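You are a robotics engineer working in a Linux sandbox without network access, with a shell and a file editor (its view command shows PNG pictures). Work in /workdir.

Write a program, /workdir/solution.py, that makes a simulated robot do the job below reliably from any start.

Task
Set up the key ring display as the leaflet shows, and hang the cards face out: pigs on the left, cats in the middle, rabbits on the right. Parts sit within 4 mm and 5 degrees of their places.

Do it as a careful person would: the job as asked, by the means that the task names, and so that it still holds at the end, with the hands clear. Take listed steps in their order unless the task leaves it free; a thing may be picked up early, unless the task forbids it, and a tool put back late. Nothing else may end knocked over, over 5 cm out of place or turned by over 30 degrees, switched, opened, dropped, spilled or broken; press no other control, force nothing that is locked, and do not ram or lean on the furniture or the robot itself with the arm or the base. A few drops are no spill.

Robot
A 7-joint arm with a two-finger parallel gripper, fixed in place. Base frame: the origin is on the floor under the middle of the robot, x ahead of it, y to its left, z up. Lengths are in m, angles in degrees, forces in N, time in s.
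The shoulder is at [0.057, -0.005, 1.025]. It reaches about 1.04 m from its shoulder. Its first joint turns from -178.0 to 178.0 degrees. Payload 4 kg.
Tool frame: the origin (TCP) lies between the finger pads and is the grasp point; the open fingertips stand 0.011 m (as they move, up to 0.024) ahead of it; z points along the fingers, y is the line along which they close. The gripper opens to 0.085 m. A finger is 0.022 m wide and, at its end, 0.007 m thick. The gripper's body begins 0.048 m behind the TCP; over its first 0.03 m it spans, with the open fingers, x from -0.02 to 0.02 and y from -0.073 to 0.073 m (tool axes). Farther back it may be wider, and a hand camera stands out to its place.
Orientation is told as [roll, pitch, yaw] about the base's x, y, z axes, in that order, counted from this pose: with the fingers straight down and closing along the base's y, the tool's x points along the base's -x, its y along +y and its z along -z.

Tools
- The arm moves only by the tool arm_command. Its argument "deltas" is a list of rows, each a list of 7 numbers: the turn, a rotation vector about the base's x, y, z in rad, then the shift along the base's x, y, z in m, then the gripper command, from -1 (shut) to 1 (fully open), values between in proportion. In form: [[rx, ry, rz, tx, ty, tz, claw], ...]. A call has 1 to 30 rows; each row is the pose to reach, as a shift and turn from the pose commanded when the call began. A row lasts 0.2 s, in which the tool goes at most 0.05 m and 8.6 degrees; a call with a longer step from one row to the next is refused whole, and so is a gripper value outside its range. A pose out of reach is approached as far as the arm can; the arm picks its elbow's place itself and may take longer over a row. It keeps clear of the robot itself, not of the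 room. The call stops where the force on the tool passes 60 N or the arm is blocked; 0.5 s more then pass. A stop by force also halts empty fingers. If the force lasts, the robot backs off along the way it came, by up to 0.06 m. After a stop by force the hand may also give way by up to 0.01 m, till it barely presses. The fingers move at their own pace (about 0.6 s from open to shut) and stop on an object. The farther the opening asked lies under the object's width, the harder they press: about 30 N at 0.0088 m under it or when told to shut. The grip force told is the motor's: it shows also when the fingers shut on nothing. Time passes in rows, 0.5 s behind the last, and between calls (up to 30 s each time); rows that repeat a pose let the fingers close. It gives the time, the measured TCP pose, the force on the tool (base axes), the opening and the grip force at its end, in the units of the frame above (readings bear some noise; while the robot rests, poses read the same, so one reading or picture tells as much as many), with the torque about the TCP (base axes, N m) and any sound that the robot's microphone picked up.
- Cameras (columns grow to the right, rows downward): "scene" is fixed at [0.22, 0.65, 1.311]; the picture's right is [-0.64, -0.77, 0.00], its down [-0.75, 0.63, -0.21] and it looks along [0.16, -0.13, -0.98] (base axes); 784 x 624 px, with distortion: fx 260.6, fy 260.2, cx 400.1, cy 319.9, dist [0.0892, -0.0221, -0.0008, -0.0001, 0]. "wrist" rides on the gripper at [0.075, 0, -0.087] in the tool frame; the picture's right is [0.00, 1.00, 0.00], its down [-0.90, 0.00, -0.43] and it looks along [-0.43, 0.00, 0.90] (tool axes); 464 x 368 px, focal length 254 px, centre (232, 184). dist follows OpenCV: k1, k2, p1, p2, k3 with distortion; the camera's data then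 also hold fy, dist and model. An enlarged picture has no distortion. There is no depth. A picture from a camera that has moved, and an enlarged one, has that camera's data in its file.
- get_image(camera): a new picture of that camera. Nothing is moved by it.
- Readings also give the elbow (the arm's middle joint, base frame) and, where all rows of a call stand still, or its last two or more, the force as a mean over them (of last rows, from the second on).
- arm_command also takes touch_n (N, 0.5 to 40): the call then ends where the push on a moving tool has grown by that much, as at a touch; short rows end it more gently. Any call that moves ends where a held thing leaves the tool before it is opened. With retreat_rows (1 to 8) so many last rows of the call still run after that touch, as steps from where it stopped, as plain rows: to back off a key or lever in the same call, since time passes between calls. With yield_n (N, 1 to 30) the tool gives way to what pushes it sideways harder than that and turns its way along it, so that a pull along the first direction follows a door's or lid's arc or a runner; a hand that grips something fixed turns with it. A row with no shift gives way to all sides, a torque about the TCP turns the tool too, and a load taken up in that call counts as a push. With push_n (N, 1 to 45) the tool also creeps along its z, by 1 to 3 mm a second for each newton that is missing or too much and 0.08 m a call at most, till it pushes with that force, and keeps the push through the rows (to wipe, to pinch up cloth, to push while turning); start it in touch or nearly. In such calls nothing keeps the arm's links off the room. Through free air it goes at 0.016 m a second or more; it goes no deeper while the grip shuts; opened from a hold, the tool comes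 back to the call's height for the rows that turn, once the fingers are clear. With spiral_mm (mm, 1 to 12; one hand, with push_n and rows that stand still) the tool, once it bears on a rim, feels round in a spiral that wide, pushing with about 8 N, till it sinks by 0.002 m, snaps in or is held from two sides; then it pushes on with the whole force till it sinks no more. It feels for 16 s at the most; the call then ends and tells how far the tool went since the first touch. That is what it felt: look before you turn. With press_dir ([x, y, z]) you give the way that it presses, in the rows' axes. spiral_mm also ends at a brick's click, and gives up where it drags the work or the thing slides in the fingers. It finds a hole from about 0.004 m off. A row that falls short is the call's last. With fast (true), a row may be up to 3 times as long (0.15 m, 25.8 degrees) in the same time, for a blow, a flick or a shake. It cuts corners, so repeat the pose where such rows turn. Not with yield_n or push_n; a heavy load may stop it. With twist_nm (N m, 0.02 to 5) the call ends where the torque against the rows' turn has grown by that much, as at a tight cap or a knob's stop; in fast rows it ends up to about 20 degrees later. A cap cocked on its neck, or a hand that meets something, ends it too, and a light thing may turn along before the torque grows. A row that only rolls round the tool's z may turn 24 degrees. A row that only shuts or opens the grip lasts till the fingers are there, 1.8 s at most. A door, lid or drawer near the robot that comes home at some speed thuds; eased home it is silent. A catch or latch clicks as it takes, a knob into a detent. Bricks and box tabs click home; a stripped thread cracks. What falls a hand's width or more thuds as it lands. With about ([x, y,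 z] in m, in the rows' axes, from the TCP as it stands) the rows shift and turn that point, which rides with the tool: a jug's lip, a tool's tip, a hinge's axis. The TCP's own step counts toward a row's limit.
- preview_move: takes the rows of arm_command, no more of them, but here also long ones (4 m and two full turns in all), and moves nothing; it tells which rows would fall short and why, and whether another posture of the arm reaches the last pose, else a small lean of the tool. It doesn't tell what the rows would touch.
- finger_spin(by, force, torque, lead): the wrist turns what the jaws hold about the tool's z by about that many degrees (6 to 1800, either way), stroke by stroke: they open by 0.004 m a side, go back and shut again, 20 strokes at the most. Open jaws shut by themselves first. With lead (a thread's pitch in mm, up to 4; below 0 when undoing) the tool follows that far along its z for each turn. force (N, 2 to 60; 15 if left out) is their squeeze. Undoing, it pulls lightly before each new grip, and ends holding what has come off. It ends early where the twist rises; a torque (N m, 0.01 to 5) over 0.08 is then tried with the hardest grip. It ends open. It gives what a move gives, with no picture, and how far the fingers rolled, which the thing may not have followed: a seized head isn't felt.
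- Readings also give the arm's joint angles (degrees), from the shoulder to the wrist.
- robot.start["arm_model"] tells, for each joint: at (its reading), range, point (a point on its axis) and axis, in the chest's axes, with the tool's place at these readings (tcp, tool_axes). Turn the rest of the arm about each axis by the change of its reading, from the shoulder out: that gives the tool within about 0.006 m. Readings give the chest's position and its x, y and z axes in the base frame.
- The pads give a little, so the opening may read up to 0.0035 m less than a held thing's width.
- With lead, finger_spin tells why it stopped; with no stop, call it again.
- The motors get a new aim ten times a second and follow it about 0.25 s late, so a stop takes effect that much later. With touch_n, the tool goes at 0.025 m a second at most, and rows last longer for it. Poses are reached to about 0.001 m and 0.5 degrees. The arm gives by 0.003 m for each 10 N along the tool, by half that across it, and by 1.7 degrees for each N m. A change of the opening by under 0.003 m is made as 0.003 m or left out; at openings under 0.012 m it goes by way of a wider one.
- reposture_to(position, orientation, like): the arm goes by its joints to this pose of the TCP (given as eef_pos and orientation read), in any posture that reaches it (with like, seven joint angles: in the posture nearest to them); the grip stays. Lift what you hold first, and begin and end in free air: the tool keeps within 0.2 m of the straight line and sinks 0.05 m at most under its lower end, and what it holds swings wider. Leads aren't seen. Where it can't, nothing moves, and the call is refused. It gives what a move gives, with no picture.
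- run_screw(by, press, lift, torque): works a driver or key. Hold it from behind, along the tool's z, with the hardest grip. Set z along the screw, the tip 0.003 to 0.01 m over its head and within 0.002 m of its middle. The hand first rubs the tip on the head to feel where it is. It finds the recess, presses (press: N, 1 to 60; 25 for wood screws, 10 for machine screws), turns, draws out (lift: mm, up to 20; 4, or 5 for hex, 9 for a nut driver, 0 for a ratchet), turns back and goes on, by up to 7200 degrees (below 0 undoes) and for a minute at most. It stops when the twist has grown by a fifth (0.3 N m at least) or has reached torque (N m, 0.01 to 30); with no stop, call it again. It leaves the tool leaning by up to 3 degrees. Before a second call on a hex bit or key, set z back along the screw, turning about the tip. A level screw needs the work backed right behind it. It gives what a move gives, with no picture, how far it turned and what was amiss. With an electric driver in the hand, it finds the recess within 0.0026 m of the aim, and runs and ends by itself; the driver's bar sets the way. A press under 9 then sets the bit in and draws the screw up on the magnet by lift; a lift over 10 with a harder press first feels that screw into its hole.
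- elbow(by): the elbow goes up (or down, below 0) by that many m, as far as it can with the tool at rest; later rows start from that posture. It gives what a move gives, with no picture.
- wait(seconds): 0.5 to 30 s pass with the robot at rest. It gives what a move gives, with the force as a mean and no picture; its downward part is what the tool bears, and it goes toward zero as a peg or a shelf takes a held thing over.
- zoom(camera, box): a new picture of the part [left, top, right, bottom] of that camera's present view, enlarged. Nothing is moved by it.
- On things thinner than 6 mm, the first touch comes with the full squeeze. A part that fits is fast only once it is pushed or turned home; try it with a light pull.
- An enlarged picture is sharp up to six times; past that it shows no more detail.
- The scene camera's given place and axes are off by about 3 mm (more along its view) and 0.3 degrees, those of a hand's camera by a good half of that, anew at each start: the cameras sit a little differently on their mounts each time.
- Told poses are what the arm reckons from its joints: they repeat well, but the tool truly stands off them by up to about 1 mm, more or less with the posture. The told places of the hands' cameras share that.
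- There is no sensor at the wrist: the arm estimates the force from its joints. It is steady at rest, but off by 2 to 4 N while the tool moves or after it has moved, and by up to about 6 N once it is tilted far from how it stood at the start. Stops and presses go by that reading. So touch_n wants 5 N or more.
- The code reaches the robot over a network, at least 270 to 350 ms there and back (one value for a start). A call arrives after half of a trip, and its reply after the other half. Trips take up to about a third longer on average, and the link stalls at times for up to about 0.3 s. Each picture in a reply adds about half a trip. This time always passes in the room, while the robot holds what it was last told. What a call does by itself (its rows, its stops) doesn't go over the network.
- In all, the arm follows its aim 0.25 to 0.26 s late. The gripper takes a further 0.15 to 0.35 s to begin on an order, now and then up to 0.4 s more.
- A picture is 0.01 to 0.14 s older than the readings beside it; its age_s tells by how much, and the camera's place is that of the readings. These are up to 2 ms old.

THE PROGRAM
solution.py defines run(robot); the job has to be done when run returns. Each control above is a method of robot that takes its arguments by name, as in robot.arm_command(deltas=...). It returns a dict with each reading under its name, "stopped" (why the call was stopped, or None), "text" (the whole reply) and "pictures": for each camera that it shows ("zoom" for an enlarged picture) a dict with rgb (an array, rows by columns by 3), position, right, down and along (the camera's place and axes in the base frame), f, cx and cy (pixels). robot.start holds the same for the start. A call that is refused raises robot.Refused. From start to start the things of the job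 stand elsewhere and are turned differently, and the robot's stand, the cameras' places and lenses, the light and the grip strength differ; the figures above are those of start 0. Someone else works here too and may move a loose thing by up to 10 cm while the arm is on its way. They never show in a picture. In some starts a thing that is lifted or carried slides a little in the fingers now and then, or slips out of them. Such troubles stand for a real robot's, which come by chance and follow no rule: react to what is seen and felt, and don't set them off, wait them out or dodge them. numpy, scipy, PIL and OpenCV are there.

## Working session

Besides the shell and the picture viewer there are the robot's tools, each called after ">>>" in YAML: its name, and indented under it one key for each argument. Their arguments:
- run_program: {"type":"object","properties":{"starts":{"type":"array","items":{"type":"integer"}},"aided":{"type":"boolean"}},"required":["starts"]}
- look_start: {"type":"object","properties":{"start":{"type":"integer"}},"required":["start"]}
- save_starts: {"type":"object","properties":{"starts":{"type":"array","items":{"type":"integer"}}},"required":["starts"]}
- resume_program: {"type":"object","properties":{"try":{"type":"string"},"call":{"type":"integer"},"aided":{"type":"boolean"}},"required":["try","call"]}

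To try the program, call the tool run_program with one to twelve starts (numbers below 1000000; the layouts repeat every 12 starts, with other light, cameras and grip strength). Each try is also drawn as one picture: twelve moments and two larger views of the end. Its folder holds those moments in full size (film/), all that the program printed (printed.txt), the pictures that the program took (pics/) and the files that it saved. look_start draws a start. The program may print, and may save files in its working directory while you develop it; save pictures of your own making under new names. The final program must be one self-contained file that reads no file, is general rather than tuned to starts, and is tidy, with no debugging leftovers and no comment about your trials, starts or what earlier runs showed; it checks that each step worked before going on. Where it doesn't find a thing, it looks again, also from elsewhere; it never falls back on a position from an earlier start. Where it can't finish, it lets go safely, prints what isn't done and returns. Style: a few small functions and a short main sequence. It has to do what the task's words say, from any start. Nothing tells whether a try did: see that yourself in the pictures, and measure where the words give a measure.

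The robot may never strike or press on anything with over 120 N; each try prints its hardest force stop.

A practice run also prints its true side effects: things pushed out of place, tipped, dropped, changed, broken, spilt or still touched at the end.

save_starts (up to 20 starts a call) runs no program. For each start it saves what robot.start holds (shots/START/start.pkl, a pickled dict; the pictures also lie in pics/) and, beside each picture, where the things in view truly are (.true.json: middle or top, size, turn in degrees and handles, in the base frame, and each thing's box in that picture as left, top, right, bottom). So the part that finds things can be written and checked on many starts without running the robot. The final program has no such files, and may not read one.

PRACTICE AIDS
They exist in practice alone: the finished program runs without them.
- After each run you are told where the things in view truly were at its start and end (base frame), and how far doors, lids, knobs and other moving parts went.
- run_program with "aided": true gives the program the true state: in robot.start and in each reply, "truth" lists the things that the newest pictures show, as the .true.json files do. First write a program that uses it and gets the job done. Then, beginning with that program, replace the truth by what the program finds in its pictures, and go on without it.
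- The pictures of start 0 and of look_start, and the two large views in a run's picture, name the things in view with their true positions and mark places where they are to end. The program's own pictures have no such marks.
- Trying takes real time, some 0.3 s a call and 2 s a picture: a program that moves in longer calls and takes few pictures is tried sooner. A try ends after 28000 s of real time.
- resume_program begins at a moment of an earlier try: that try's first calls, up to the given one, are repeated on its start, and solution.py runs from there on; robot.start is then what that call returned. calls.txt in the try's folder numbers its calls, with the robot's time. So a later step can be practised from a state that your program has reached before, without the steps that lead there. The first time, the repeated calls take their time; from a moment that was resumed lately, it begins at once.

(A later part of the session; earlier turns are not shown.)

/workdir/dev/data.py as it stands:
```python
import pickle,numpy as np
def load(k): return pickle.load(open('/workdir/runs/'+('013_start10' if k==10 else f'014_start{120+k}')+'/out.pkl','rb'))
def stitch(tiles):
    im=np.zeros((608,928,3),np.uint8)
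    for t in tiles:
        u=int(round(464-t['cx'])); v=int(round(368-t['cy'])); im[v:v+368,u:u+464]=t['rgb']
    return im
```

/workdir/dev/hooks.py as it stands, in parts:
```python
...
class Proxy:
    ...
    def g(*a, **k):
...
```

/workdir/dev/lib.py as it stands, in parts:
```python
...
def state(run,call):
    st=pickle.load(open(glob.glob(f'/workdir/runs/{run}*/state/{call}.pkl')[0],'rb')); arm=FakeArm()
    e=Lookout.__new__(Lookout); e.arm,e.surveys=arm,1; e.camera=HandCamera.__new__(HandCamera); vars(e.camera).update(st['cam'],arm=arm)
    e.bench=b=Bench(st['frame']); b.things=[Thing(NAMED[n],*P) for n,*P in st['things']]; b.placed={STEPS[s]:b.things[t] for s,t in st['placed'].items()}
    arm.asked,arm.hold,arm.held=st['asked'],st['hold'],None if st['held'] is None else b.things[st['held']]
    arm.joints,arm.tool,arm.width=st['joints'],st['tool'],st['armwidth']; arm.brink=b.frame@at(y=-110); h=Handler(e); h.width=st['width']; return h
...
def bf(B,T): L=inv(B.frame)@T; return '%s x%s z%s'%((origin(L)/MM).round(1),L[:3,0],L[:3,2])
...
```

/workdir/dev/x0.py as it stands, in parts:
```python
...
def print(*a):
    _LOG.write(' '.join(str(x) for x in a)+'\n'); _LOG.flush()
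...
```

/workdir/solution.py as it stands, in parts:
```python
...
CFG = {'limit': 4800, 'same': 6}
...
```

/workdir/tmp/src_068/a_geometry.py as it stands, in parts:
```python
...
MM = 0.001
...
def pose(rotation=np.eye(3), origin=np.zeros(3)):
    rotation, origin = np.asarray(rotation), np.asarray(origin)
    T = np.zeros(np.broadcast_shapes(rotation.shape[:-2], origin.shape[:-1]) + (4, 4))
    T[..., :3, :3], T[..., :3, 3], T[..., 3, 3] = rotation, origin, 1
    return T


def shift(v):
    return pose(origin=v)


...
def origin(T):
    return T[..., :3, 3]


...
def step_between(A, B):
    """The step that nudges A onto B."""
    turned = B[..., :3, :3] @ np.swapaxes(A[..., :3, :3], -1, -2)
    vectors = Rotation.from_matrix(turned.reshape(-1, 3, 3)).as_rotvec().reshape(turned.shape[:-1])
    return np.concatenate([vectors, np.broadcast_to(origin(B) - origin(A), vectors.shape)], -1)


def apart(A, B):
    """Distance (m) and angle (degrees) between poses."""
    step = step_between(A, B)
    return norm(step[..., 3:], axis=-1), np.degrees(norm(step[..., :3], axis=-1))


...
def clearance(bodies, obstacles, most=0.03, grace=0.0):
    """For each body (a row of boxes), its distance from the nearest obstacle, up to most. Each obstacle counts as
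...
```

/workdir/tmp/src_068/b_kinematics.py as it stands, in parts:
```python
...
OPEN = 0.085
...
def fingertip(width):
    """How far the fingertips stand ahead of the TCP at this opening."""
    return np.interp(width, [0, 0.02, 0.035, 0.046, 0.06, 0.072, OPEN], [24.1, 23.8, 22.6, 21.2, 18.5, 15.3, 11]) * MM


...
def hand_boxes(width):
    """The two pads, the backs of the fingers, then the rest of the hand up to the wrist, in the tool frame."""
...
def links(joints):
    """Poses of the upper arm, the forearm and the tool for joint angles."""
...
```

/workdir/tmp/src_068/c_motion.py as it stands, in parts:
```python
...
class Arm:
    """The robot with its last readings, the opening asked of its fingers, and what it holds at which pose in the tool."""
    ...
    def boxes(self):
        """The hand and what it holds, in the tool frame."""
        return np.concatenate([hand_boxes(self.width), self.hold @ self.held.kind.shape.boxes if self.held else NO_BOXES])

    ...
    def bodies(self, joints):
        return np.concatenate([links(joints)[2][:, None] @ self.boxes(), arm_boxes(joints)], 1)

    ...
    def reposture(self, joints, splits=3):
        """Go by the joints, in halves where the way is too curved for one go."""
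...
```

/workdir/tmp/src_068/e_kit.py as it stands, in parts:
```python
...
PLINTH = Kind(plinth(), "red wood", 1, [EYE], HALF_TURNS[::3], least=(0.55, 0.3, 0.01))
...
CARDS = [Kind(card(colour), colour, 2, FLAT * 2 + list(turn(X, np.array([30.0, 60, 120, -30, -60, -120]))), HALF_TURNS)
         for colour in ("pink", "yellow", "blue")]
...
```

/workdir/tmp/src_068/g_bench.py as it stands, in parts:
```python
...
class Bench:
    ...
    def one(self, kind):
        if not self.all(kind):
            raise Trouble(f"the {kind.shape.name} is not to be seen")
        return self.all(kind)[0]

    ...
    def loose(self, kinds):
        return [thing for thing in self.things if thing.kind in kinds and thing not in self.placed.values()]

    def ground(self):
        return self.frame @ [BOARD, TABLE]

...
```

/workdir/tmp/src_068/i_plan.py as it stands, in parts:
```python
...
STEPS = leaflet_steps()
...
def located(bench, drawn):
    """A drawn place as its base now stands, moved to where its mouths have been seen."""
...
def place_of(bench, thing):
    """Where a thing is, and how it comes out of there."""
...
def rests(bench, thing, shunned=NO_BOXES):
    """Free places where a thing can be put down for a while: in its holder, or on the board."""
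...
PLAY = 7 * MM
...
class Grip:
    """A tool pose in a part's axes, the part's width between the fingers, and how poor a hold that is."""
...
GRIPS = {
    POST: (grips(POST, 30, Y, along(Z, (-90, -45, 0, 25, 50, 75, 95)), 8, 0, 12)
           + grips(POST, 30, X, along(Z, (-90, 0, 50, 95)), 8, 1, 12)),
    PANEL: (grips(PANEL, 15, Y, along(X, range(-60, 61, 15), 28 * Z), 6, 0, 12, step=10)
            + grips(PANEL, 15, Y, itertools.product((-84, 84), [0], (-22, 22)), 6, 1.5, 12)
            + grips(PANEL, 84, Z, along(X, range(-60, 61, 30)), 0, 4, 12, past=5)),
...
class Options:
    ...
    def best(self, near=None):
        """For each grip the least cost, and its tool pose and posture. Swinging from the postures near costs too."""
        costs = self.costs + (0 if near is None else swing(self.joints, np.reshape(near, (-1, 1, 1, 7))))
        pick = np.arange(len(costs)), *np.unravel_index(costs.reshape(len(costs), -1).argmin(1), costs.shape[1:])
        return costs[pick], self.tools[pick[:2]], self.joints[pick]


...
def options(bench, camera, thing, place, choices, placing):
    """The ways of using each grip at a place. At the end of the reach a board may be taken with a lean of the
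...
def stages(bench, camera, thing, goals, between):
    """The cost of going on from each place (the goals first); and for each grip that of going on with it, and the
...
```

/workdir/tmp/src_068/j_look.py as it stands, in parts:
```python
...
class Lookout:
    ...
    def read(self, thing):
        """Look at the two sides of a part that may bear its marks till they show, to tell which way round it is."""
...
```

```bash
cd /workdir; export OMP_NUM_THREADS=1 OPENBLAS_NUM_THREADS=1; cat > tmp/np.py <<'E'
exec(open('/workdir/dev/lib.py').read())
for run,call,step in (('068_start44',463,11),('068_start42',890,18),('068_start37',911,17)):
    h=state(run,call); B=h.bench; thing=h.arm.held; G=GRIPS[thing.kind]
    grip=Grip(inv(h.arm.hold),h.width,0)
    k=np.argmin([apart(g.pose,grip.pose)[0]*1000+apart(g.pose,grip.pose)[1]+1e3*(g.width!=grip.width) for g in G]); print(run,apart(G[k].pose,grip.pose), step_between(G[k].pose,grip.pose)*[57,57,57,1e3,1e3,1e3])
    R=rests(B,thing); goal=located(B,STEPS[step]); fur=stages(B,h.camera,thing,[goal],R)[0]
    for p,f in zip([goal]+R,fur):
        c=options(B,h.camera,thing,p,[grip,G[k]],True).best()[0]
        tools=p.pose@np.array([grip.pose,G[k].pose])
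        print('  ',bf(B,p.pose),c,round(f,2),[clearance((t@hand_boxes(grip.width+w))[None],B.ground())[0].round(4) for t in tools for w in (0,PLAY)], tools[:,2,2])
E
python tmp/np.py
```

```text
068_start44 (np.float64(0.0013967616404270058), np.float64(0.977788999436984)) [-0.88 -0.4   0.14 -0.69  1.19  0.23]
   [-61.5  84.1  74.1] x[ 1.   -0.01  0.  ] z[-0.   -0.05  1.  ] [inf inf] 0.0 [np.float64(-0.0034), np.float64(-0.0048), np.float64(-0.0053), np.float64(-0.0063)] [0.03 0.05]
   [-100.   -78.    12.1] x[1. 0. 0.] z[-0.   -0.97 -0.24] [inf inf] 6.23 [np.float64(-0.1995), np.float64(-0.1995), np.float64(-0.2005), np.float64(-0.2005)] [0.94 0.94]
   [-75.  -52.   12.1] x[0. 1. 0.] z[ 0.97 -0.   -0.24] [inf inf] 6.09 [np.float64(-0.1995), np.float64(-0.1995), np.float64(-0.2005), np.float64(-0.2005)] [0.94 0.94]
   [-100.   -78.    12.1] x[-1.  0.  0.] z[ 0.    0.97 -0.24] [inf inf] 6.23 [np.float64(-0.1706), np.float64(-0.1706), np.float64(-0.1681), np.float64(-0.1681)] [0.94 0.94]
   [-75.  -52.   12.1] x[-0. -1.  0.] z[-0.97  0.   -0.24] [inf inf] 6.17 [np.float64(-0.1939), np.float64(-0.1939), np.float64(-0.1932), np.float64(-0.1932)] [0.94 0.94]
   [-100.   -78.     1.1] x[1. 0. 0.] z[0. 1. 0.] [ inf 2.01] 3.36 [np.float64(-0.0022), np.float64(0.0), np.float64(-0.0003), np.float64(0.002)] [-0.97 -0.97]
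   [-75.  -52.    1.1] x[0. 1. 0.] z[-1.  0.  0.] [ inf 2.11] 3.21 [np.float64(-0.0022), np.float64(0.0), np.float64(-0.0003), np.float64(0.002)] [-0.97 -0.97]
   [-100.   -78.     1.1] x[-1.  0.  0.] z[-0. -1.  0.] [ inf 2.01] 3.52 [np.float64(-0.0022), np.float64(0.0), np.float64(-0.0003), np.float64(0.002)] [-0.97 -0.97]
   [-75.  -52.    1.1] x[-0. -1.  0.] z[ 1. -0.  0.] [ inf 1.99] 3.29 [np.float64(-0.0022), np.float64(0.0), np.float64(-0.0003), np.float64(0.002)] [-0.97 -0.97]
   [-100.   -78.    36.5] x[1. 0. 0.] z[0.   0.31 0.95] [inf inf] 3.9 [np.float64(-0.0199), np.float64(-0.0225), np.float64(-0.0206), np.float64(-0.0232)] [-0.31 -0.3 ]
   [-50.  -52.   36.5] x[0. 1. 0.] z[-0.31  0.    0.95] [inf inf] 3.52 [np.float64(-0.0199), np.float64(-0.0225), np.float64(-0.0206), np.float64(-0.0232)] [-0.31 -0.3 ]
   [-150.   -78.    36.5] x[-1.  0.  0.] z[-0.   -0.31  0.95] [inf inf] 3.88 [np.float64(-0.0199), np.float64(-0.0225), np.float64(-0.0206), np.float64(-0.0232)] [-0.31 -0.3 ]
   [-100.   -52.    36.5] x[-0. -1.  0.] z[ 0.31 -0.    0.95] [inf inf] 3.59 [np.float64(-0.0199), np.float64(-0.0225), np.float64(-0.0206), np.float64(-0.0232)] [-0.31 -0.3 ]
   [-150.   -78.    36.5] x[1. 0. 0.] z[ 0.    0.31 -0.95] [inf inf] 3.73 [np.float64(-0.0221), np.float64(-0.0248), np.float64(-0.0206), np.float64(-0.0232)] [-0.28 -0.3 ]
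   [-100.   -52.    36.5] x[0. 1. 0.] z[-0.31  0.   -0.95] [inf inf] 3.7 [np.float64(-0.0221), np.float64(-0.0248), np.float64(-0.0206), np.float64(-0.0232)] [-0.28 -0.3 ]
   [-100.   -78.    36.5] x[-1.  0.  0.] z[-0.   -0.31 -0.95] [inf inf] 3.99 [np.float64(-0.0221), np.float64(-0.0248), np.float64(-0.0206), np.float64(-0.0232)] [-0.28 -0.3 ]
   [-50.  -52.   36.5] x[-0. -1.  0.] z[ 0.31 -0.   -0.95] [inf inf] 3.79 [np.float64(-0.0221), np.float64(-0.0248), np.float64(-0.0206), np.float64(-0.0232)] [-0.28 -0.3 ]
068_start42 (np.float64(0.0011850072822952116), np.float64(3.5308919308100872)) [ 2.97 -1.86 -0.29 -0.04 -0.82  0.86]
   [  0.5  40.4 157. ] x[ 1.   -0.02  0.  ] z[-0.   -0.05  1.  ] [inf inf] 0.0 [np.float64(0.03), np.float64(0.03), np.float64(0.03), np.float64(0.03)] [-0.1  -0.04]
   [ -75.  -104.    12.1] x[ 1. -0.  0.] z[ 0.   -0.97 -0.24] [ inf 2.25] 7.79 [np.float64(-0.0032), np.float64(-0.0027), np.float64(-0.0002), np.float64(0.0005)] [-0.67 -0.69]
   [ -75.  -104.    12.1] x[0. 1. 0.] z[ 0.97 -0.   -0.24] [inf inf] 6.21 [np.float64(-0.0032), np.float64(-0.0027), np.float64(-0.0002), np.float64(0.0005)] [-0.67 -0.69]
   [ -75.  -104.    12.1] x[-1.  0.  0.] z[ 0.    0.97 -0.24] [inf inf] 6.34 [np.float64(-0.0032), np.float64(-0.0027), np.float64(-0.0002), np.float64(0.0005)] [-0.67 -0.69]
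   [ -75.  -104.    12.1] x[-0. -1.  0.] z[-0.97  0.   -0.24] [ inf 2.42] 6.32 [np.float64(-0.0032), np.float64(-0.0027), np.float64(-0.0002), np.float64(0.0005)] [-0.67 -0.69]
   [ -75.  -104.     1.1] x[ 1. -0.  0.] z[-0.  1.  0.] [inf inf] 3.79 [np.float64(-0.1788), np.float64(-0.1788), np.float64(-0.17), np.float64(-0.17)] [0.7  0.71]
   [ -75.  -104.     1.1] x[0. 1. 0.] z[-1.  0.  0.] [inf inf] 3.33 [np.float64(-0.1788), np.float64(-0.1788), np.float64(-0.1746), np.float64(-0.1746)] [0.7  0.71]
   [ -75.  -104.     1.1] x[-1.  0.  0.] z[-0. -1.  0.] [inf inf] 3.64 [np.float64(-0.1626), np.float64(-0.1626), np.float64(-0.17), np.float64(-0.17)] [0.7  0.71]
   [ -75.  -104.     1.1] x[-0. -1.  0.] z[ 1. -0.  0.] [inf inf] 3.49 [np.float64(-0.134), np.float64(-0.134), np.float64(-0.134), np.float64(-0.134)] [0.7  0.71]
   [-125.  -130.    36.5] x[ 1. -0.  0.] z[-0.    0.31  0.95] [inf inf] 4.01 [np.float64(-0.0668), np.float64(-0.0668), np.float64(-0.0886), np.float64(-0.0886)] [0.16 0.22]
   [ -75.  -104.    36.5] x[0. 1. 0.] z[-0.31  0.    0.95] [inf inf] 3.63 [np.float64(-0.0668), np.float64(-0.0668), np.float64(-0.0886), np.float64(-0.0886)] [0.16 0.22]
   [-50.  -78.   36.5] x[-1.  0.  0.] z[-0.   -0.31  0.95] [inf inf] 3.88 [np.float64(-0.0583), np.float64(-0.0594), np.float64(-0.0618), np.float64(-0.0601)] [0.16 0.22]
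   [ -75.  -104.    36.5] x[-0. -1.  0.] z[ 0.31 -0.    0.95] [inf inf] 3.79 [np.float64(-0.0493), np.float64(-0.0504), np.float64(-0.0577), np.float64(-0.0577)] [0.16 0.22]
   [-50.  -78.   36.5] x[ 1. -0.  0.] z[-0.    0.31 -0.95] [inf inf] 4.37 [np.float64(-0.0635), np.float64(-0.0619), np.float64(-0.0618), np.float64(-0.0601)] [0.27 0.22]
   [ -75.  -104.    36.5] x[0. 1. 0.] z[-0.31  0.   -0.95] [inf inf] 3.83 [np.float64(-0.1086), np.float64(-0.1086), np.float64(-0.0886), np.float64(-0.0886)] [0.27 0.22]
   [-125.  -130.    36.5] x[-1.  0.  0.] z[-0.   -0.31 -0.95] [inf inf] 4.17 [np.float64(-0.1086), np.float64(-0.1086), np.float64(-0.0886), np.float64(-0.0886)] [0.27 0.22]
   [ -75.  -104.    36.5] x[-0. -1.  0.] z[ 0.31 -0.   -0.95] [inf inf] 4.0 [np.float64(-0.0679), np.float64(-0.0679), np.float64(-0.0577), np.float64(-0.0577)] [0.27 0.22]
068_start37 (np.float64(0.0006865816356077381), np.float64(1.370466953744587)) [ 0.65  0.07  1.2  -0.25 -0.21  0.6 ]
   [-62.4  -9.8 157.9] x[ 1.   -0.01  0.  ] z[-0.   -0.05  1.  ] [inf inf] 0.0 [np.float64(0.0291), np.float64(0.0291), np.float64(0.0273), np.float64(0.0273)] [0.2  0.21]
   [-225.  -104.    12.1] x[1. 0. 0.] z[-0.   -0.97 -0.24] [0.04 0.06] 6.52 [np.float64(0.0073), np.float64(0.0086), np.float64(0.0081), np.float64(0.0095)] [-1. -1.]
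   [-250.  -104.    12.1] x[0. 1. 0.] z[ 0.97 -0.   -0.24] [0.05 0.07] 6.53 [np.float64(0.0073), np.float64(0.0086), np.float64(0.0081), np.float64(0.0095)] [-1. -1.]
   [-225.  -104.    12.1] x[-1.  0.  0.] z[ 0.    0.97 -0.24] [0.14 0.16] 6.65 [np.float64(0.0073), np.float64(0.0086), np.float64(0.0081), np.float64(0.0095)] [-1. -1.]
   [-250.  -104.    12.1] x[-0. -1.  0.] z[-0.97  0.   -0.24] [0.13 0.15] 6.64 [np.float64(0.0073), np.float64(0.0086), np.float64(0.0081), np.float64(0.0095)] [-1. -1.]
   [-225.  -104.     1.1] x[1. 0. 0.] z[0. 1. 0.] [inf inf] 3.68 [np.float64(-0.1366), np.float64(-0.1366), np.float64(-0.1367), np.float64(-0.1367)] [0.97 0.97]
   [-250.  -104.     1.1] x[0. 1. 0.] z[-1.  0.  0.] [inf inf] 3.69 [np.float64(-0.1658), np.float64(-0.1658), np.float64(-0.168), np.float64(-0.168)] [0.97 0.97]
   [-225.  -104.     1.1] x[-1.  0.  0.] z[-0. -1.  0.] [inf inf] 3.79 [np.float64(-0.1995), np.float64(-0.1995), np.float64(-0.1991), np.float64(-0.1991)] [0.97 0.97]
   [-250.  -104.     1.1] x[-0. -1.  0.] z[ 1. -0.  0.] [inf inf] 3.6 [np.float64(-0.1725), np.float64(-0.1725), np.float64(-0.168), np.float64(-0.168)] [0.97 0.97]
   [-225.  -130.    36.5] x[1. 0. 0.] z[-0.    0.31  0.95] [inf inf] 3.98 [np.float64(-0.196), np.float64(-0.196), np.float64(-0.1995), np.float64(-0.1995)] [0.53 0.54]
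   [-225.  -104.    36.5] x[0. 1. 0.] z[-0.31  0.    0.95] [inf inf] 3.99 [np.float64(-0.1658), np.float64(-0.1658), np.float64(-0.17), np.float64(-0.17)] [0.53 0.54]
   [-225.   -78.    36.5] x[-1.  0.  0.] z[-0.   -0.31  0.95] [inf inf] 4.09 [np.float64(-0.1175), np.float64(-0.1175), np.float64(-0.1186), np.float64(-0.1186)] [0.53 0.54]
   [-275.  -104.    36.5] x[-0. -1.  0.] z[ 0.31 -0.    0.95] [inf inf] 3.9 [np.float64(-0.1777), np.float64(-0.1777), np.float64(-0.17), np.float64(-0.17)] [0.53 0.54]
   [-225.   -78.    36.5] x[1. 0. 0.] z[-0.    0.31 -0.95] [inf inf] 4.18 [np.float64(-0.0105), np.float64(-0.0105), np.float64(-0.0086), np.float64(-0.0086)] [0.06 0.05]
   [-275.  -104.    36.5] x[0. 1. 0.] z[-0.31  0.   -0.95] [inf inf] 4.19 [np.float64(-0.0255), np.float64(-0.0255), np.float64(-0.0208), np.float64(-0.0208)] [0.06 0.05]
   [-225.  -130.    36.5] x[-1.  0.  0.] z[-0.   -0.31 -0.95] [inf inf] 4.29 [np.float64(-0.0207), np.float64(-0.0207), np.float64(-0.0168), np.float64(-0.0168)] [0.06 0.05]
   [-225.  -104.    36.5] x[-0. -1.  0.] z[ 0.31 -0.   -0.95] [inf inf] 4.1 [np.float64(-0.0165), np.float64(-0.0165), np.float64(-0.0164), np.float64(-0.0164)] [0.06 0.05]
```

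```bash
cd /workdir; export OMP_NUM_THREADS=1 OPENBLAS_NUM_THREADS=1; cat > tmp/np2.py <<'E'
exec(open('/workdir/dev/lib.py').read())
h=state('068_start37',918); B=h.bench; thing=[t for t in B.loose([CARDS[0]])][0]; G=GRIPS[thing.kind]; print(bf(B,thing.pose), len(B.failures))
R=rests(B,thing); goal=located(B,STEPS[17]); fur,onward,post=stages(B,h.camera,thing,[goal],R)
act=options(B,h.camera,thing,place_of(B,thing),G,False).best()[0]
nom=options(B,h.camera,thing,R[1],G,True).best()[0]; print(bf(B,R[1].pose),fur)
for k in np.argsort(nom+onward)[:60]:
    if onward[k]<6.3: 
        g=G[k]; print(k,g.width,(origin(g.pose@shift(Z*fingertip(g.width)))/MM).round(),g.pose[:3,2],g.pose[:3,0],'act %.2f nom %.2f onward %.2f'%(act[k],nom[k],onward[k]),[clearance((T@g.pose@hand_boxes(g.width+w))[None],B.ground())[0].round(4) for T in (thing.pose,R[1].pose) for w in (0,PLAY)])
print(clearance(thing.boxes[None],B.ground()))
E
python tmp/np2.py
```

```text
[-250.  -104.8   11.2] x[ 0.  1. -0.] z[ 0.97 -0.   -0.25] 0
[-250.  -104.    12.1] x[0. 1. 0.] z[ 0.97 -0.   -0.24] [0.   6.52 6.53 6.65 6.64 3.68 3.69 3.79 3.6  3.98 3.99 4.09 3.9  4.18 4.19 4.29 4.1 ]
376 0.046 [  0.  -3. -20.] [ 0.   -0.87  0.5 ] [ 0.   -0.5  -0.87] act 0.13 nom 0.13 onward 4.90 [np.float64(0.0109), np.float64(0.0122), np.float64(0.0115), np.float64(0.0128)]
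202 0.046 [  0.   1. -22.] [ 0.   -0.87  0.5 ] [ 0.   -0.5  -0.87] act 0.29 nom 0.29 onward 5.06 [np.float64(0.0148), np.float64(0.0161), np.float64(0.0154), np.float64(0.0167)]
20 0.046 [  0.   4. -22.] [ 0.   -0.87  0.5 ] [ 0.   -0.5  -0.87] act 0.54 nom 0.54 onward 5.31 [np.float64(0.0178), np.float64(0.0191), np.float64(0.0184), np.float64(0.0197)]
337 0.046 [ 0.  1. 20.] [ 0.   -0.87 -0.5 ] [ 0.   -0.5   0.87] act 1.33 nom 1.28 onward 4.76 [np.float64(-0.0006), np.float64(0.0004), np.float64(0.0006), np.float64(0.0016)]
163 0.046 [ 0.  4. 20.] [ 0.   -0.87 -0.5 ] [ 0.   -0.5   0.87] act 1.11 nom 1.05 onward 5.02 [np.float64(0.0024), np.float64(0.0034), np.float64(0.0036), np.float64(0.0046)]
338 0.046 [ 0.  3. 20.] [ 0.   -0.71 -0.71] [ 0.    0.71 -0.71] act 1.31 nom 1.26 onward 4.96 [np.float64(-0.0002), np.float64(0.0005), np.float64(0.001), np.float64(0.0017)]
164 0.046 [ 0.  6. 20.] [ 0.   -0.71 -0.71] [ 0.    0.71 -0.71] act 1.08 nom 1.05 onward 5.21 [np.float64(0.0028), np.float64(0.0035), np.float64(0.0041), np.float64(0.0047)]
298 0.046 [0. 3. 6.] [ 0.   -0.71 -0.71] [ 0.    0.71 -0.71] act 0.83 nom 0.84 onward 5.54 [np.float64(0.0034), np.float64(0.004), np.float64(0.0044), np.float64(0.0051)]
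464 0.046 [ 0. -0. 10.] [ 0.   -0.71 -0.71] [ 0.    0.71 -0.71] act 1.36 nom 1.37 onward 5.04 [np.float64(-0.001), np.float64(-0.0004), np.float64(0.0001), np.float64(0.0008)]
[-0.]
```

```bash
cd /workdir; for s in 35 36 38 39 41 44; do echo "== $s reseats $(grep -c reseat runs/068_start$s/log.txt) rests $(grep -c 'put rest' runs/068_start$s/log.txt)"; grep "PEGS\|reseat\|put rest .* card\|put step1[1-9]" runs/068_start$s/log.txt | sed -E 's/^[0-9]+ [0-9]+s //; s/ x\[.*//; s/\[([-0-9.]+) [0-9.]+\] [0-9]+/\1/g; s/card\[.*/card/; s/peg\[.*/peg/' | tail -n +3 | tr '\n' ';' | sed 's/PEGS/\n/g' | tail -n 11; echo; done; ls runs/068_start35; cat runs/068_start35/printed.txt | tail -5
```

```text
== 35 reseats 0 rests 2
 -7.4 -7.8 -8.2;put step12 yellow card;
 -7.4 -7.8 -8.2;put step13 blue card;
 -7.4 -7.8 -8.2;put step14 peg;
 -7.4 -7.8 -8.9 -7.4;put step15 peg;
 -7.4 -7.1 -8.9 -7.4 -8.5;put step16 peg;
 -7.4 -7.7 -8.9 -7.4 -8.5 -8.2;put step17 pink card;
 -8.8 -7.7 -8.9 -8.1 -8.5 -8.2;put rest yellow card;
 -8.8 -8.5 -8.9 -8.1 -8.5 -8.2;
 -8.8 -8.5 -8.9 -8.1 -8.5 -8.2;put step18 yellow card;
 -8.8 -8.5 -9.6 -8.1 -8.5 -8.2;put step19 blue card;
 -8.8 -8.5 -9.6 -8.1 -8.5 -8.9;
== 36 reseats 4 rests 8

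 -7.4 -7.8 -8.2;put step11 pink card;
 -8.1 -7.8 -8.2;put step12 yellow card;
 -8.1 -7.8 -8.2;put step13 blue card;reseat step10 peg;
 -8.1 -8.5 -8.2;put step14 peg;
 -8.1 -8.5 -8.2 -7.4;put step15 peg;
 -8.8 -8.5 -8.9 -7.4 -7.8;put step16 peg;
 -9.5 -8.5 -8.9 -7.4 -7.8 -8.2;put rest pink card;put step17 pink card;
 -9.5 -9.9 -9.6 -8.1 -7.8 -8.2;put rest yellow card;put step18 yellow card;reseat step8 peg;reseat step9 peg;reseat step10 peg;
 -8.1 -9.2 -8.2 -8.8 -9.2 -8.2;put rest blue card;put step19 blue card;
 -8.8 -9.2 -8.9 -10.3 -9.2 -8.9;
== 38 reseats 0 rests 3

 -7.8 -7.8 -7.8;put step11 pink card;
 -7.8 -7.8 -7.8;put step12 yellow card;
 -7.8 -7.8 -7.8;put step13 blue card;
 -8.5 -7.8 -7.8;put step14 peg;
 -9.2 -7.8 -7.8 -9.2;put step15 peg;
 -9.2 -7.8 -8.5 -9.2 -9.2;put step16 peg;
 -9.2 -9.2 -8.5 -9.2 -9.2 -8.5;put rest pink card;put step17 pink card;
 -9.2 -9.2 -9.2 -9.2 -9.2 -7.8;put step18 yellow card;
 -9.2 -9.2 -9.2 -9.2 -9.2 -7.8;put rest blue card;put step19 blue card;
 -9.9 -9.2 -9.2 -9.2 -9.2 -8.5;
== 39 reseats 1 rests 8

 -7.5 -8.5 -8;put step11 pink card;
 -8.2 -8.5 -8;put rest yellow card;put step12 yellow card;
 -8.2 -8.5 -8;put step13 blue card;
 -8.2 -8.5 -8.8;put step14 peg;
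 -8.2 -8.5 -8.8 -8.2;put step15 peg;
 -9.6 -8.5 -8.8 -8.2 -8.5;put step16 peg;
 -9.6 -8.5 -8.8 -8.2 -8.5 -8.8;put step17 pink card;
 -9.6 -8.5 -8.8 -8.9 -8.5 -8.8;put rest yellow card;put rest yellow card;put step18 yellow card;
 -9.6 -8.8 -8.9 -8.5 -8.8;put rest blue card;put step19 blue card;reseat step15 peg;
 -11.1 -9.9 -10.2 -9 -9.3 -8.9;
== 41 reseats 5 rests 6

 -8.2 -7.4;put step11 pink card;
 -8.9 -7.4;put step12 yellow card;
 -8.9 -8.5 -7.4;put step13 blue card;
 -8.9 -8.5 -7.4;put step14 peg;
 -8.9 -7.8 -7.4 -8.2;put step15 peg;
 -8.9 -9.2 -7.4 -8.2 -7.8;put step16 peg;
 -9.5 -9.2 -7.4 -8.2 -7.1 -7.4;put rest pink card;put step17 pink card;reseat step14 peg;
 -10.3 -9.2 -8.1 -8.2 -7.1 -7.4;put rest yellow card;put step18 yellow card;reseat step8 peg;reseat step9 peg;reseat step14 peg;
 -8.2 -7.8 -9.5 -8.2 -7.8 -7.4;put step19 blue card;reseat step10 peg;
 -8.2 -8.5 -7.4 -8.2 -7.8 -7.4;
== 44 reseats 5 rests 8
 -7.1;put rest yellow card;put step12 yellow card;
 -7.1 -7.7;put rest blue card;put step13 blue card;
 -7.8;
 -7.8;put step13 blue card;reseat step10 peg;
 -8.5 -7.7;put step14 peg;
 -9.2 -8.4;put step15 peg;reseat step8 peg;
 -7.8 -9.8 -8.4 -8.4;put step16 peg;reseat step9 peg;
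 -7.8 -7.7 -10.5 -7.7 -7.7 -7.6;put rest pink card;put step17 pink card;reseat step10 peg;
 -8.5 -8.4 -8.4 -8.4 -7.6;put rest yellow card;put rest yellow card;put step18 yellow card;reseat step9 peg;
 -9.2 -7.7 -8.4 -9.1 -8.4 -8.4;put rest blue card;put rest blue card;put step19 blue card;
 -9.9 -9.8 -9.8 -8.4 -9;
calls.txt
film
film.png
fits
log.txt
moves.txt
pics
printed.txt
solution.py
state
Trouble: a thing slipped out of the fingers
The display is set up.
calls 935 real 1813 cpu 171 troubles 1
```

```bash
cd /workdir; for s in 35 36 38 39 41 44; do echo "== $s"; grep "pick .* card\|put .* card\|TROUBLE" runs/068_start$s/log.txt | sed -E 's/^[0-9]+ [0-9]+s //; s/ card//; s/(grip[0-9]+@\[[^]]*\] z\[[^]]*\]) x.*/\1/' | awk '/^pick/{l=$0;next} /^put rest/{print l " => " $0; r=1; next} /^put/{ if(r) print l " => " $1 " " $2; r=0; next} {print}' | cut -c1-170; done
```

```text
== 35
pick yellow[359 163 0] x[0.2 1 0] z[-1 0.2 0] grip76@[8 1 0] z[0 1 0] => put rest yellow[-100 -78 1] x[0 1 0] z[-1 0 0] 
TROUBLE Slipped('a thing slipped out of the fingers') ['carry_out', 'bring', 'put', 'travel', 'reach', '<genexpr>', 'reposture', 'note']
pick yellow[-108 -92 1] x[0.8 0.6 0] z[-0.6 0.8 0] grip46@[0 -6 -22] z[0 0.7 -0.7] => put step18
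== 36
pick pink[223 183 -2] x[0.8 0.6 -0.1] z[-0.6 0.8 -0.1] grip46@[0 -3 20] z[0 0.7 0.7] => put rest pink[100 130 36] x[0 -1 0] z[0.3 0 -1] 
pick pink[71 130 2] x[0 -1 0] z[1 0 0] grip46@[0 -4 -22] z[0 0.9 -0.5] => put step17
pick yellow[413 125 17] x[0.4 -0.9 -0.1] z[-0.9 -0.4 0.3] grip46@[0 8 6] z[0 -0.5 -0.9] => put rest yellow[50 130 36] x[0 -1 0] z[0.3 0 1] 
pick yellow[80 130 2] x[0 -1 0] z[1 0 0] grip46@[0 -4 6] z[0 0.9 -0.5] => put step18
pick blue[289 -4 2] x[0 1 0] z[-1 0 0] grip76@[-8 -1 0] z[0.3 1 0] => put rest blue[-375 -104 1] x[-1 0 0] z[0 -1 0] 
pick blue[-375 -104 2] x[-1 0 0] z[0 -1 0] grip46@[0 -6 6] z[0 0.7 -0.7] => put step19
== 38
pick pink[426 21 12] x[-0.8 0.4 0.4] z[0.3 0.9 -0.2] grip46@[0 3 -22] z[0 -0.7 0.7] => put rest pink[-100 -78 36] x[0 1 0] z[-0.3 0 -1] 
pick pink[-69 -78 2] x[0 1 0] z[-1 0 0] grip46@[0 -4 -22] z[0 0.9 -0.5] => put step17
pick blue[328 17 18] x[-1 0.1 0] z[0.1 0.9 0.3] grip46@[0 1 20] z[0 -0.9 -0.5] => put rest blue[-100 -78 36] x[0 -1 0] z[0.3 0 1] 
pick blue[-70 -78 2] x[0 -1 0] z[1 0 0] grip46@[0 -6 -22] z[0 0.7 -0.7] => put step19
== 39
pick yellow[232 19 18] x[-1 -0.2 -0.1] z[-0.2 0.9 0.4] grip46@[0 1 20] z[0 -0.9 -0.5] => put rest yellow[-25 -130 36] x[0 -1 0] z[0.3 0 1] 
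pick yellow[4 -129 2] x[0 -1 0] z[1 0 0] grip46@[0 -6 6] z[0 0.7 -0.7] => put step12
pick yellow[415 79 17] x[-0.2 -1 0.1] z[-0.9 0.2 0.3] grip76@[8 -1 0] z[0 -1 0] => put rest yellow[-25 -130 12] x[0 -1 0] z[-1 0 -0.2] 
pick yellow[-26 -130 11] x[0 -1 0] z[-1 0 -0.3] grip46@[0 2 -20] z[0 -0.5 0.9] => put rest yellow[-25 -130 36] x[0 1 0] z[-0.3 0 -1] 
pick yellow[6 -129 2] x[0 1 0] z[-1 0 0] grip46@[0 -4 -22] z[0 0.9 -0.5] => put step18
pick blue[395 19 18] x[-1 0.1 0.1] z[0.1 0.9 0.4] grip46@[0 -2 22] z[0 -0.9 -0.5] => put rest blue[-25 -130 36] x[0 -1 0] z[0.3 0 1] 
pick blue[6 -129 2] x[0 -1 0] z[1 0 0] grip46@[0 -4 6] z[0 0.9 -0.5] => put step19
== 41
TROUBLE Slipped('a thing slipped out of the fingers') ['carry_out', 'bring', 'pick', 'line', 'follow', 'rows', 'note']
TROUBLE Slipped('a thing slipped out of the fingers') ['carry_out', 'bring', 'put', 'travel', 'reach', '<genexpr>', 'reposture', 'note']
TROUBLE Trouble('the panel did not go in') ['carry_out', 'bring', 'put']
pick pink[476 77 2] x[-0.5 0.9 0] z[0.9 0.4 -0.3] grip46@[0 2 -5] z[0 -0.5 0.9] => put rest pink[-75 -78 36] x[0 1 0] z[-0.3 0 -1] 
pick pink[-46 -78 2] x[0 1 0] z[-1 0 0] grip46@[0 -4 -22] z[0 0.9 -0.5] => put step17
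pick yellow[356 133 19] x[1 0 0] z[0 -0.9 0.4] grip46@[0 0 22] z[0 -0.7 -0.7] => put rest yellow[-75 -78 36] x[0 -1 0] z[0.3 0 1] 
pick yellow[-46 -77 3] x[0 -1 0] z[1 0 0] grip46@[0 -6 -22] z[0 0.7 -0.7] => put step18
== 44
TROUBLE Trouble('there is no place for the pink as it is held') ['carry_out', 'bring', 'plan_put']
pick yellow[432 175 0] x[0.3 0.9 -0.3] z[-0.9 0.4 0] grip76@[-8 -1 0] z[0.3 1 0] => put rest yellow[-75 -52 1] x[0 -1 0] z[1 0 0] 
pick yellow[-75 -51 1] x[0 -1 0] z[1 0 0] grip46@[0 -6 6] z[0 0.7 -0.7] => put step12
pick blue[323 16 18] x[-0.9 0.3 0.1] z[0.3 0.9 0.3] grip46@[0 1 20] z[0 -0.9 -0.5] => put rest blue[-100 -52 36] x[0 -1 0] z[0.3 0 1] 
pick blue[-70 -52 2] x[0 -1 0] z[1 0 0] grip46@[0 -6 6] z[0 0.7 -0.7] => put step13
TROUBLE Slipped('a thing slipped out of the fingers') ['carry_out', 'bring', 'put', 'travel', 'reach', '<genexpr>', 'reposture', 'reposture', 'note']
pick pink[367 195 4] x[-1 0.2 0.2] z[0.1 1 -0.1] grip46@[0 3 -8] z[0 -0.7 0.7] => put rest pink[-100 -52 36] x[0 1 0] z[-0.3 0 -1] 
pick pink[-68 -52 2] x[0 1 0] z[-1 0 0] grip46@[0 -4 -22] z[0 0.9 -0.5] => put step17
pick yellow[202 17 19] x[-0.9 -0.3 -0.1] z[-0.4 0.9 0.3] grip46@[0 -2 6] z[0 -1 -0.3] => put rest yellow[-75 -52 12] x[0 1 0] z[1 0 -0.2] 
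pick yellow[-74 -52 11] x[0 1 0] z[1 0 -0.3] grip46@[0 2 -5] z[0 -0.5 0.9] => put rest yellow[-50 -52 36] x[0 -1 0] z[0.3 0 -1] 
pick yellow[-82 -52 2] x[0 -1 0] z[1 0 0] grip46@[0 -6 6] z[0 0.7 -0.7] => put step18
pick blue[216 134 18] x[0.9 -0.5 0.2] z[-0.5 -0.8 0.3] grip46@[0 -2 -8] z[0 -1 -0.3] => put rest blue[-75 -52 12] x[0 -1 0] z[-1 0 -0.2] 
pick blue[-75 -52 11] x[0 -1 0] z[-1 0 -0.3] grip46@[0 0 -20] z[0 -0.7 0.7] => put rest blue[-100 -52 36] x[0 1 0] z[-0.3 0 -1] 
pick blue[-68 -52 2] x[0 1 0] z[-1 0 0] grip46@[0 -6 -22] z[0 0.7 -0.7] => put step19
```

```bash
cd /workdir; awk '$1>=1531 && $1<=1542' runs/068_start37/moves.txt | cut -c1-200; awk '$1>=1535 && $1<=1538' runs/068_start37/calls.txt | cut -c1-300; cat dev/build.py; sed -n 1,48p src/b_kinematics.py; ls runs/068_start37/film
```

```text
1531 rep 0 dt4.6  [287.6 492.9 961.3] [  18.4   30.2 -125.7] q [  61   29  -30  100 -120  -55  106] F [0.5 2.1 0.6] w85.2 
1532 rep 0 dt2.3  [271.1 492.  981.3] [   4.    35.9 -139.1] q [  55   24  -36  106 -117  -48   92] F [ 0.   0.2 -1.1] w85.2 
1535 rep 0 dt4.3  [ 290.   491.2 1021. ] [   3.8   41.6 -142.4] q [  53   22  -39  106 -113  -51   87] F [-0.5 -0.8 -0.2] w85.2 
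1536 rep 0 dt1.9  [ 352.7  519.2 1086.4] [  -2.    49.8 -144.3] q [  47   18  -35  102 -110  -42   92] F [-1.3  0.9  0.2] w85.2 
1537 rep 0 dt6.7  [ 470.   310.8 1032.6] [ -64.8   30.9 -160.4] q [-14  36 -26 104 -64  64  74] F [-1.1 -0.6  0.6] w85.2 
1539 rep 0 dt5.1  [ 446.9  321.  1051.5] [-52.8   8.3 175.3] q [ 12  14  -1 114 -70  51  34] F [-1.6  2.2  0.3] w85.2 
1541 rep 0 dt4.0  [409.5 238.6 983.8] [-59.4 -10.8 167.5] q [  0  23   6 127 -76  66  45] F [-1.6 -0.7  0.6] w85.2 
1542 rep 0 dt4.0  [515.  346.7 950.8] [-39.6  16.7 164.4] q [ 24  24  -5 114 -78  17  34] F [ 2.7 -6.1 -2.2] w85.2 
1535 3418.5 s reposture_to
1536 3420.4 s reposture_to
1537 3427.1 s reposture_to
1538 3427.8 s zoom
"""python dev/build.py [final] [key=value ..]   from=RUNDIR:CALL resumes"""
import sys,glob,re
src=''.join(open(f).read() for f in sorted(glob.glob('/workdir/src/*.py')))
if 'final' in sys.argv: src=re.sub(r'\n *FITLOG\(.*','',src)
else:
    cfg={a.split('=')[0]:a.split('=')[1] for a in sys.argv[1:]}; cfg={k:int(v) if v.lstrip('-').isdigit() else v for k,v in cfg.items()}
    if 'from' in cfg:
        r,c=cfg.pop('from').split(':'); cfg.update(state=glob.glob(f'/workdir/runs/{r}*/state/{c}.pkl')[0]); cfg.setdefault('call',int(c)); cfg.setdefault('skip',1)
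    src+='\nCFG = %r\n'%cfg+open('/workdir/dev/hooks.py').read()
    if 'exp' in cfg: src+=open(f'/workdir/dev/{cfg["exp"]}.py').read()
compile(src,'solution.py','exec'); open('/workdir/solution.py','w').write(src)
# ---------------------------------------------------------------- the arm's shape

SHOULDER = np.array([0.06, 0.0, 1.025])
UPPER_ARM, FOREARM, HAND = 0.4208, 0.3143, 0.3095
JOINT_LIMITS = np.array([172, 122, 100, 142, 170, 114, 168.0])
SWIVELS = np.arange(-75.0, 76, 15)
OPEN = 0.085
NO_BOXES = np.zeros((0, 4, 4))
STAND = np.array([box((-160, 130), (-100, 210), (600, 750)), box((10, 110), 100, (750, 1000)),
                  box((-100, -25), (135, 205), (750, 1500)), at(-30, 200, 1520) @ turn(Z, 45) @ box(100, 230, 90)])


def fingertip(width):
    """How far the fingertips stand ahead of the TCP at this opening."""
    return np.interp(width, [0, 0.02, 0.035, 0.046, 0.06, 0.072, OPEN], [24.1, 23.8, 22.6, 21.2, 18.5, 15.3, 11]) * MM


@lru_cache
def hand_boxes(width):
    """The two pads, the backs of the fingers, then the rest of the hand up to the wrist, in the tool frame."""
    w, tip = width / 2 / MM, fingertip(width) / MM
    return np.array([box(22, (s * w, s * (w + 7.5)), (tip - 38, tip)) for s in (-1, 1)]
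                    + [box(14, (s * w, s * (w + 13.5)), (tip - 38, tip - 7)) for s in (-1, 1)]
                    + [box(28, 2 * w + 34, (tip - 46, tip - 38)), box(39, 2 * w + 70, (tip - 60, tip - 45)),
                       box(39, 124 + 0.6 * w, (-100, tip - 60)), box(76, 84, (-200, -100)),
                       box((-53, -30), 30, (-122, -84)), box((40, 97), 28, (-125, -83)),
                       box((33, 79), 92, (-170, -134)), box(88, 88, (-355, -200))])


@lru_cache
def hand_screens(width):
    """The parts of the hand that hide things from its camera."""
    w, tip = width / 2 / MM, fingertip(width) / MM
    knuckles = [box(39, (s * (0.8 * w + 2), s * (w + 35)), (-60, tip - 38)) for s in (-1, 1)]
    return np.concatenate([hand_boxes(width)[:4], knuckles, [box(39, 124, (-100, -53))]])


def links(joints):
    """Poses of the upper arm, the forearm and the tool for joint angles."""
    q = np.moveaxis(np.asarray(joints, float), -1, 0)
    upper = shift(SHOULDER) @ turn(Z, q[0]) @ turn(Y, q[1]) @ at(y=-11.8)
    fore = upper @ shift(Z * UPPER_ARM) @ turn(Z, -q[2]) @ turn(Y, q[3]) @ at(y=12.8)
    tool = fore @ shift(Z * FOREARM) @ turn(Z, -q[4]) @ turn(Y, q[5]) @ turn(Z, 180 - q[6]) @ shift(Z * HAND)
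    return upper, fore, tool


def arm_boxes(joints):
    upper, fore, _ = links(joints)
00_0s.png
01_129s.png
02_344s.png
03_825s.png
04_1140s.png
05_1543s.png
06_2240s.png
07_2674s.png
08_3216s.png
09_3663s.png
10_4329s.png
11_5137s.png
```

```bash
cd /workdir; export OMP_NUM_THREADS=1 OPENBLAS_NUM_THREADS=1; cat > dev/x_path.py <<'E'

def run(robot):
    arm = Arm(robot)
    a, b = np.array([47, 18, -35, 102, -110, -42, 92.]), np.array([-14, 36, -26, 104, -64, 64, 74.])
    arm.reposture(a); print(arm.reply['t'], arm.joints.round())
    n = CFG.get('pieces', 1)
    for q in np.linspace(a, b, n + 1)[1:]:
        arm.reposture(q, 0); print(arm.reply['t'], arm.joints.round())
    print(arm.reply['text'][:600])
E
python dev/build.py exp=x_path pieces=1; cat > tmp/p.py <<'E'
exec(open('/workdir/dev/lib.py').read())
h=state('068_start37',max(int(f.split('/')[-1][:-4]) for f in glob.glob('/workdir/runs/068_start37/state/*.pkl') if int(f.split('/')[-1][:-4])<1537)); B=h.bench
a, b = np.array([47, 18, -35, 102, -110, -42, 92.]), np.array([-14, 36, -26, 104, -64, 64, 74.])
P=B.one(PLINTH).pose; h.arm.held=None; h.arm.width=OPEN
for q in np.linspace(a,b,12):
    T=links(q)[2]; print((origin(T)/MM).round(), (origin(inv(P)@T)/MM).round(), T[:3,2], clearance(h.arm.bodies(q[None]),B.boxes(),0.2).round(3))
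E
python tmp/p.py
```

```text
[ 353.  514. 1088.] [-36.  18. 326.] [ 0.61  0.47 -0.64] [0.07]
[ 388.  527. 1084.] [-21.  52. 321.] [ 0.57  0.53 -0.62] [0.07]
[ 419.  532. 1079.] [ -4.  79. 316.] [ 0.53  0.6  -0.6 ] [0.07]
[ 446.  531. 1073.] [ 15.  98. 310.] [ 0.49  0.65 -0.58] [0.07]
[ 469.  523. 1066.] [ 36. 109. 303.] [ 0.43  0.71 -0.56] [0.07]
[ 486.  508. 1058.] [ 58. 112. 296.] [ 0.37  0.75 -0.54] [0.06]
[ 497.  488. 1051.] [ 81. 106. 288.] [ 0.3   0.8  -0.53] [0.05]
[ 502.  462. 1043.] [104.  92. 281.] [ 0.22  0.83 -0.51] [0.04]
[ 501.  431. 1037.] [126.  71. 275.] [ 0.14  0.86 -0.48] [0.04]
[ 495.  395. 1033.] [147.  42. 271.] [ 0.06  0.89 -0.45] [0.05]
[ 482.  356. 1032.] [168.   6. 269.] [-0.03  0.91 -0.41] [0.05]
[ 465.  314. 1034.] [187. -35. 272.] [-0.11  0.93 -0.36] [0.07]
```

>>> run_program:
  starts: [37]

```text
start 37: the program ran to its end; ended at 15 s after 3 calls; force stops 0; side effects: none; picture: runs/069_start37/film.png
truly, at the start (base frame, m): display plinth middle [0.483, 0.574, 0.764], turned -134.0 degrees; grooved post middle [0.074, 0.601, 0.764], turned 37.0 degrees; grooved post middle [0.121, 0.646, 0.764], turned 37.0 degrees; peg panel middle [0.257, 0.779, 0.797], turned -47.0 degrees; dark wooden peg middle [0.461, 0.281, 0.78], turned -47.0 degrees; pig key ring card middle [0.622, 0.402, 0.764], turned -47.0 degrees; dark wooden peg middle [0.499, 0.241, 0.78], turned -47.0 degrees; cat key ring card middle [0.695, 0.272, 0.792], turned -47.0 degrees; dark wooden peg middle [0.537, 0.201, 0.78], turned -47.0 degrees; rabbit key ring card middle [0.585, 0.388, 0.792], turned -47.0 degrees; peg panel middle [0.217, 0.742, 0.797], turned -47.0 degrees; dark wooden peg middle [0.422, 0.244, 0.78], turned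 -47.0 degrees; pig key ring card middle [0.624, 0.192, 0.756], turned 48.0 degrees; dark wooden peg middle [0.46, 0.204, 0.78], turned -47.0 degrees; cat key ring card middle [0.554, 0.408, 0.779], turned 52.0 degrees; dark wooden peg middle [0.498, 0.164, 0.78], turned -47.0 degrees
truly, at the end (base frame, m): display plinth middle [0.483, 0.574, 0.764], turned -134.0 degrees; grooved post middle [0.074, 0.601, 0.764], turned 37.0 degrees; grooved post middle [0.121, 0.646, 0.764], turned 37.0 degrees; peg panel middle [0.257, 0.779, 0.797], turned -47.0 degrees; dark wooden peg middle [0.461, 0.281, 0.78], turned -47.0 degrees; pig key ring card middle [0.622, 0.402, 0.764], turned -47.0 degrees; dark wooden peg middle [0.499, 0.241, 0.78], turned -47.0 degrees; cat key ring card middle [0.695, 0.272, 0.792], turned -47.0 degrees; dark wooden peg middle [0.537, 0.201, 0.78], turned -47.0 degrees; rabbit key ring card middle [0.585, 0.388, 0.792], turned -47.0 degrees; peg panel middle [0.217, 0.742, 0.797], turned -47.0 degrees; dark wooden peg middle [0.422, 0.244, 0.78], turned -47.0 degrees; pig key ring card middle [0.624, 0.192, 0.756], turned 48.0 degrees; dark wooden peg middle [0.46, 0.204, 0.78], turned -47.0 degrees; cat key ring card middle [0.554, 0.408, 0.779], turned 52.0 degrees; dark wooden peg middle [0.498, 0.164, 0.78], turned -47.0 degrees
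8.8 [  46.   18.  -36.  102. -109.  -42.   91.]
15.2 [-15.  36. -27. 104. -64.  63.  74.]
t: 15.2
eef_pos: [0.4641, 0.3141, 1.0341]
orientation: [-65.2, 30.6, -160.0]
force: [-0.4, 1.0, -0.1]
ft_torque: [0.07, 0.19, -0.18]
width: 0.0852
gripper_force: 0.0
joint angles: [-14.6, 36.1, -26.9, 104.3, -63.8, 63.4, 74.1]
elbow: [0.296, -0.0681, 1.3669]
chest position: [-0.0001, -0.0, 1.0247]
chest axes: [[1.0, 0.0, 0.0], [0.0, 1.0, 0.0], [0.0, 0.0, 1.0]]
```

View /workdir/runs/069_start37/film.png

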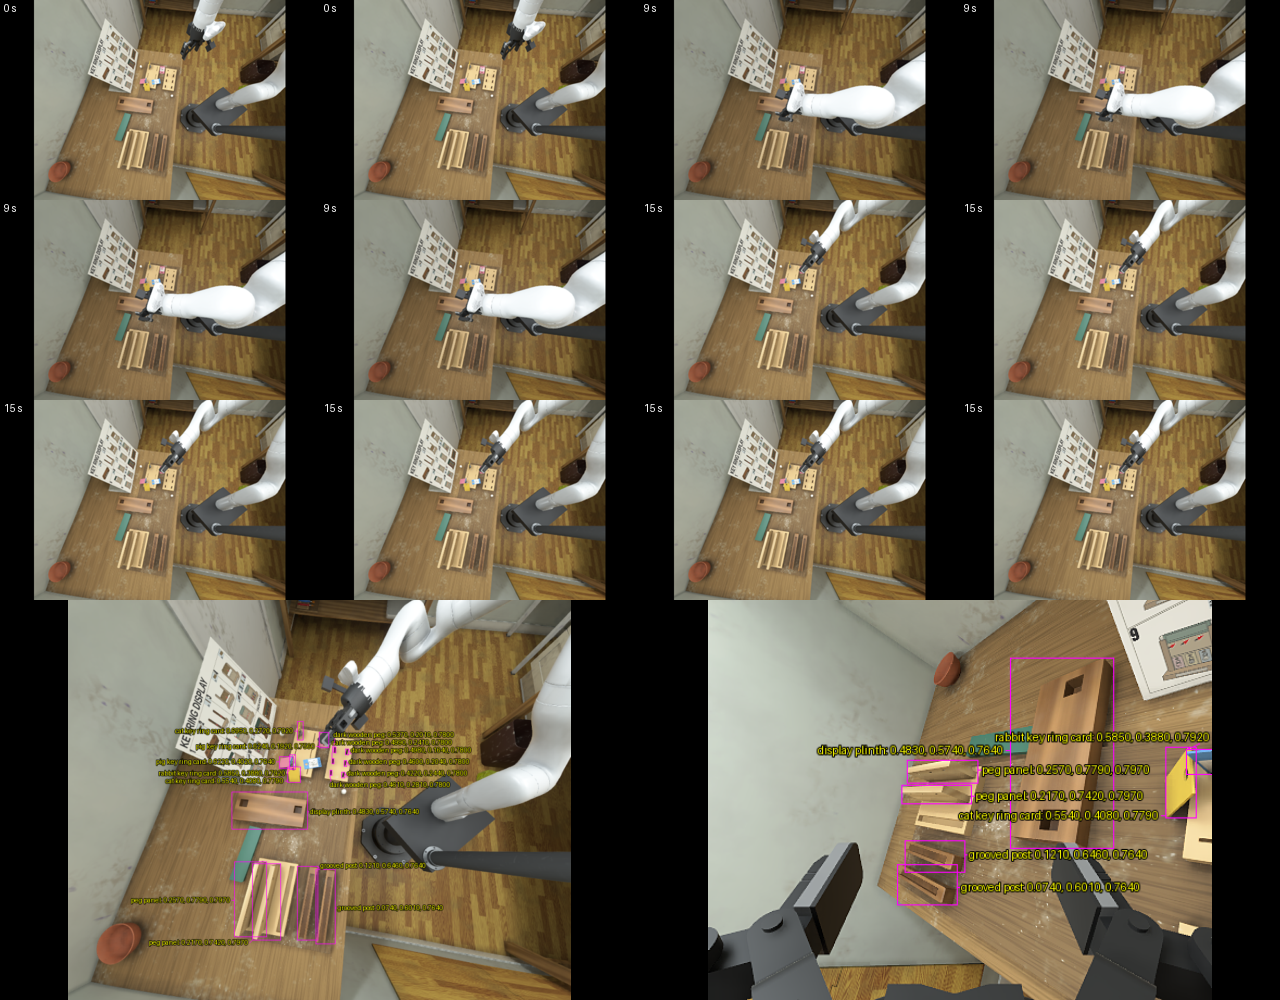

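```bash
cd /workdir; ls runs/069_start37/film; cat runs/069_start37/calls.txt; python dev/build.py exp=x_path pieces=11
```

```text
00_0s.png
01_0s.png
02_9s.png
03_9s.png
04_9s.png
05_9s.png
06_15s.png
07_15s.png
08_15s.png
09_15s.png
10_15s.png
11_15s.png
1 4.3 s reposture_to
2 8.8 s reposture_to
3 15.2 s reposture_to
```

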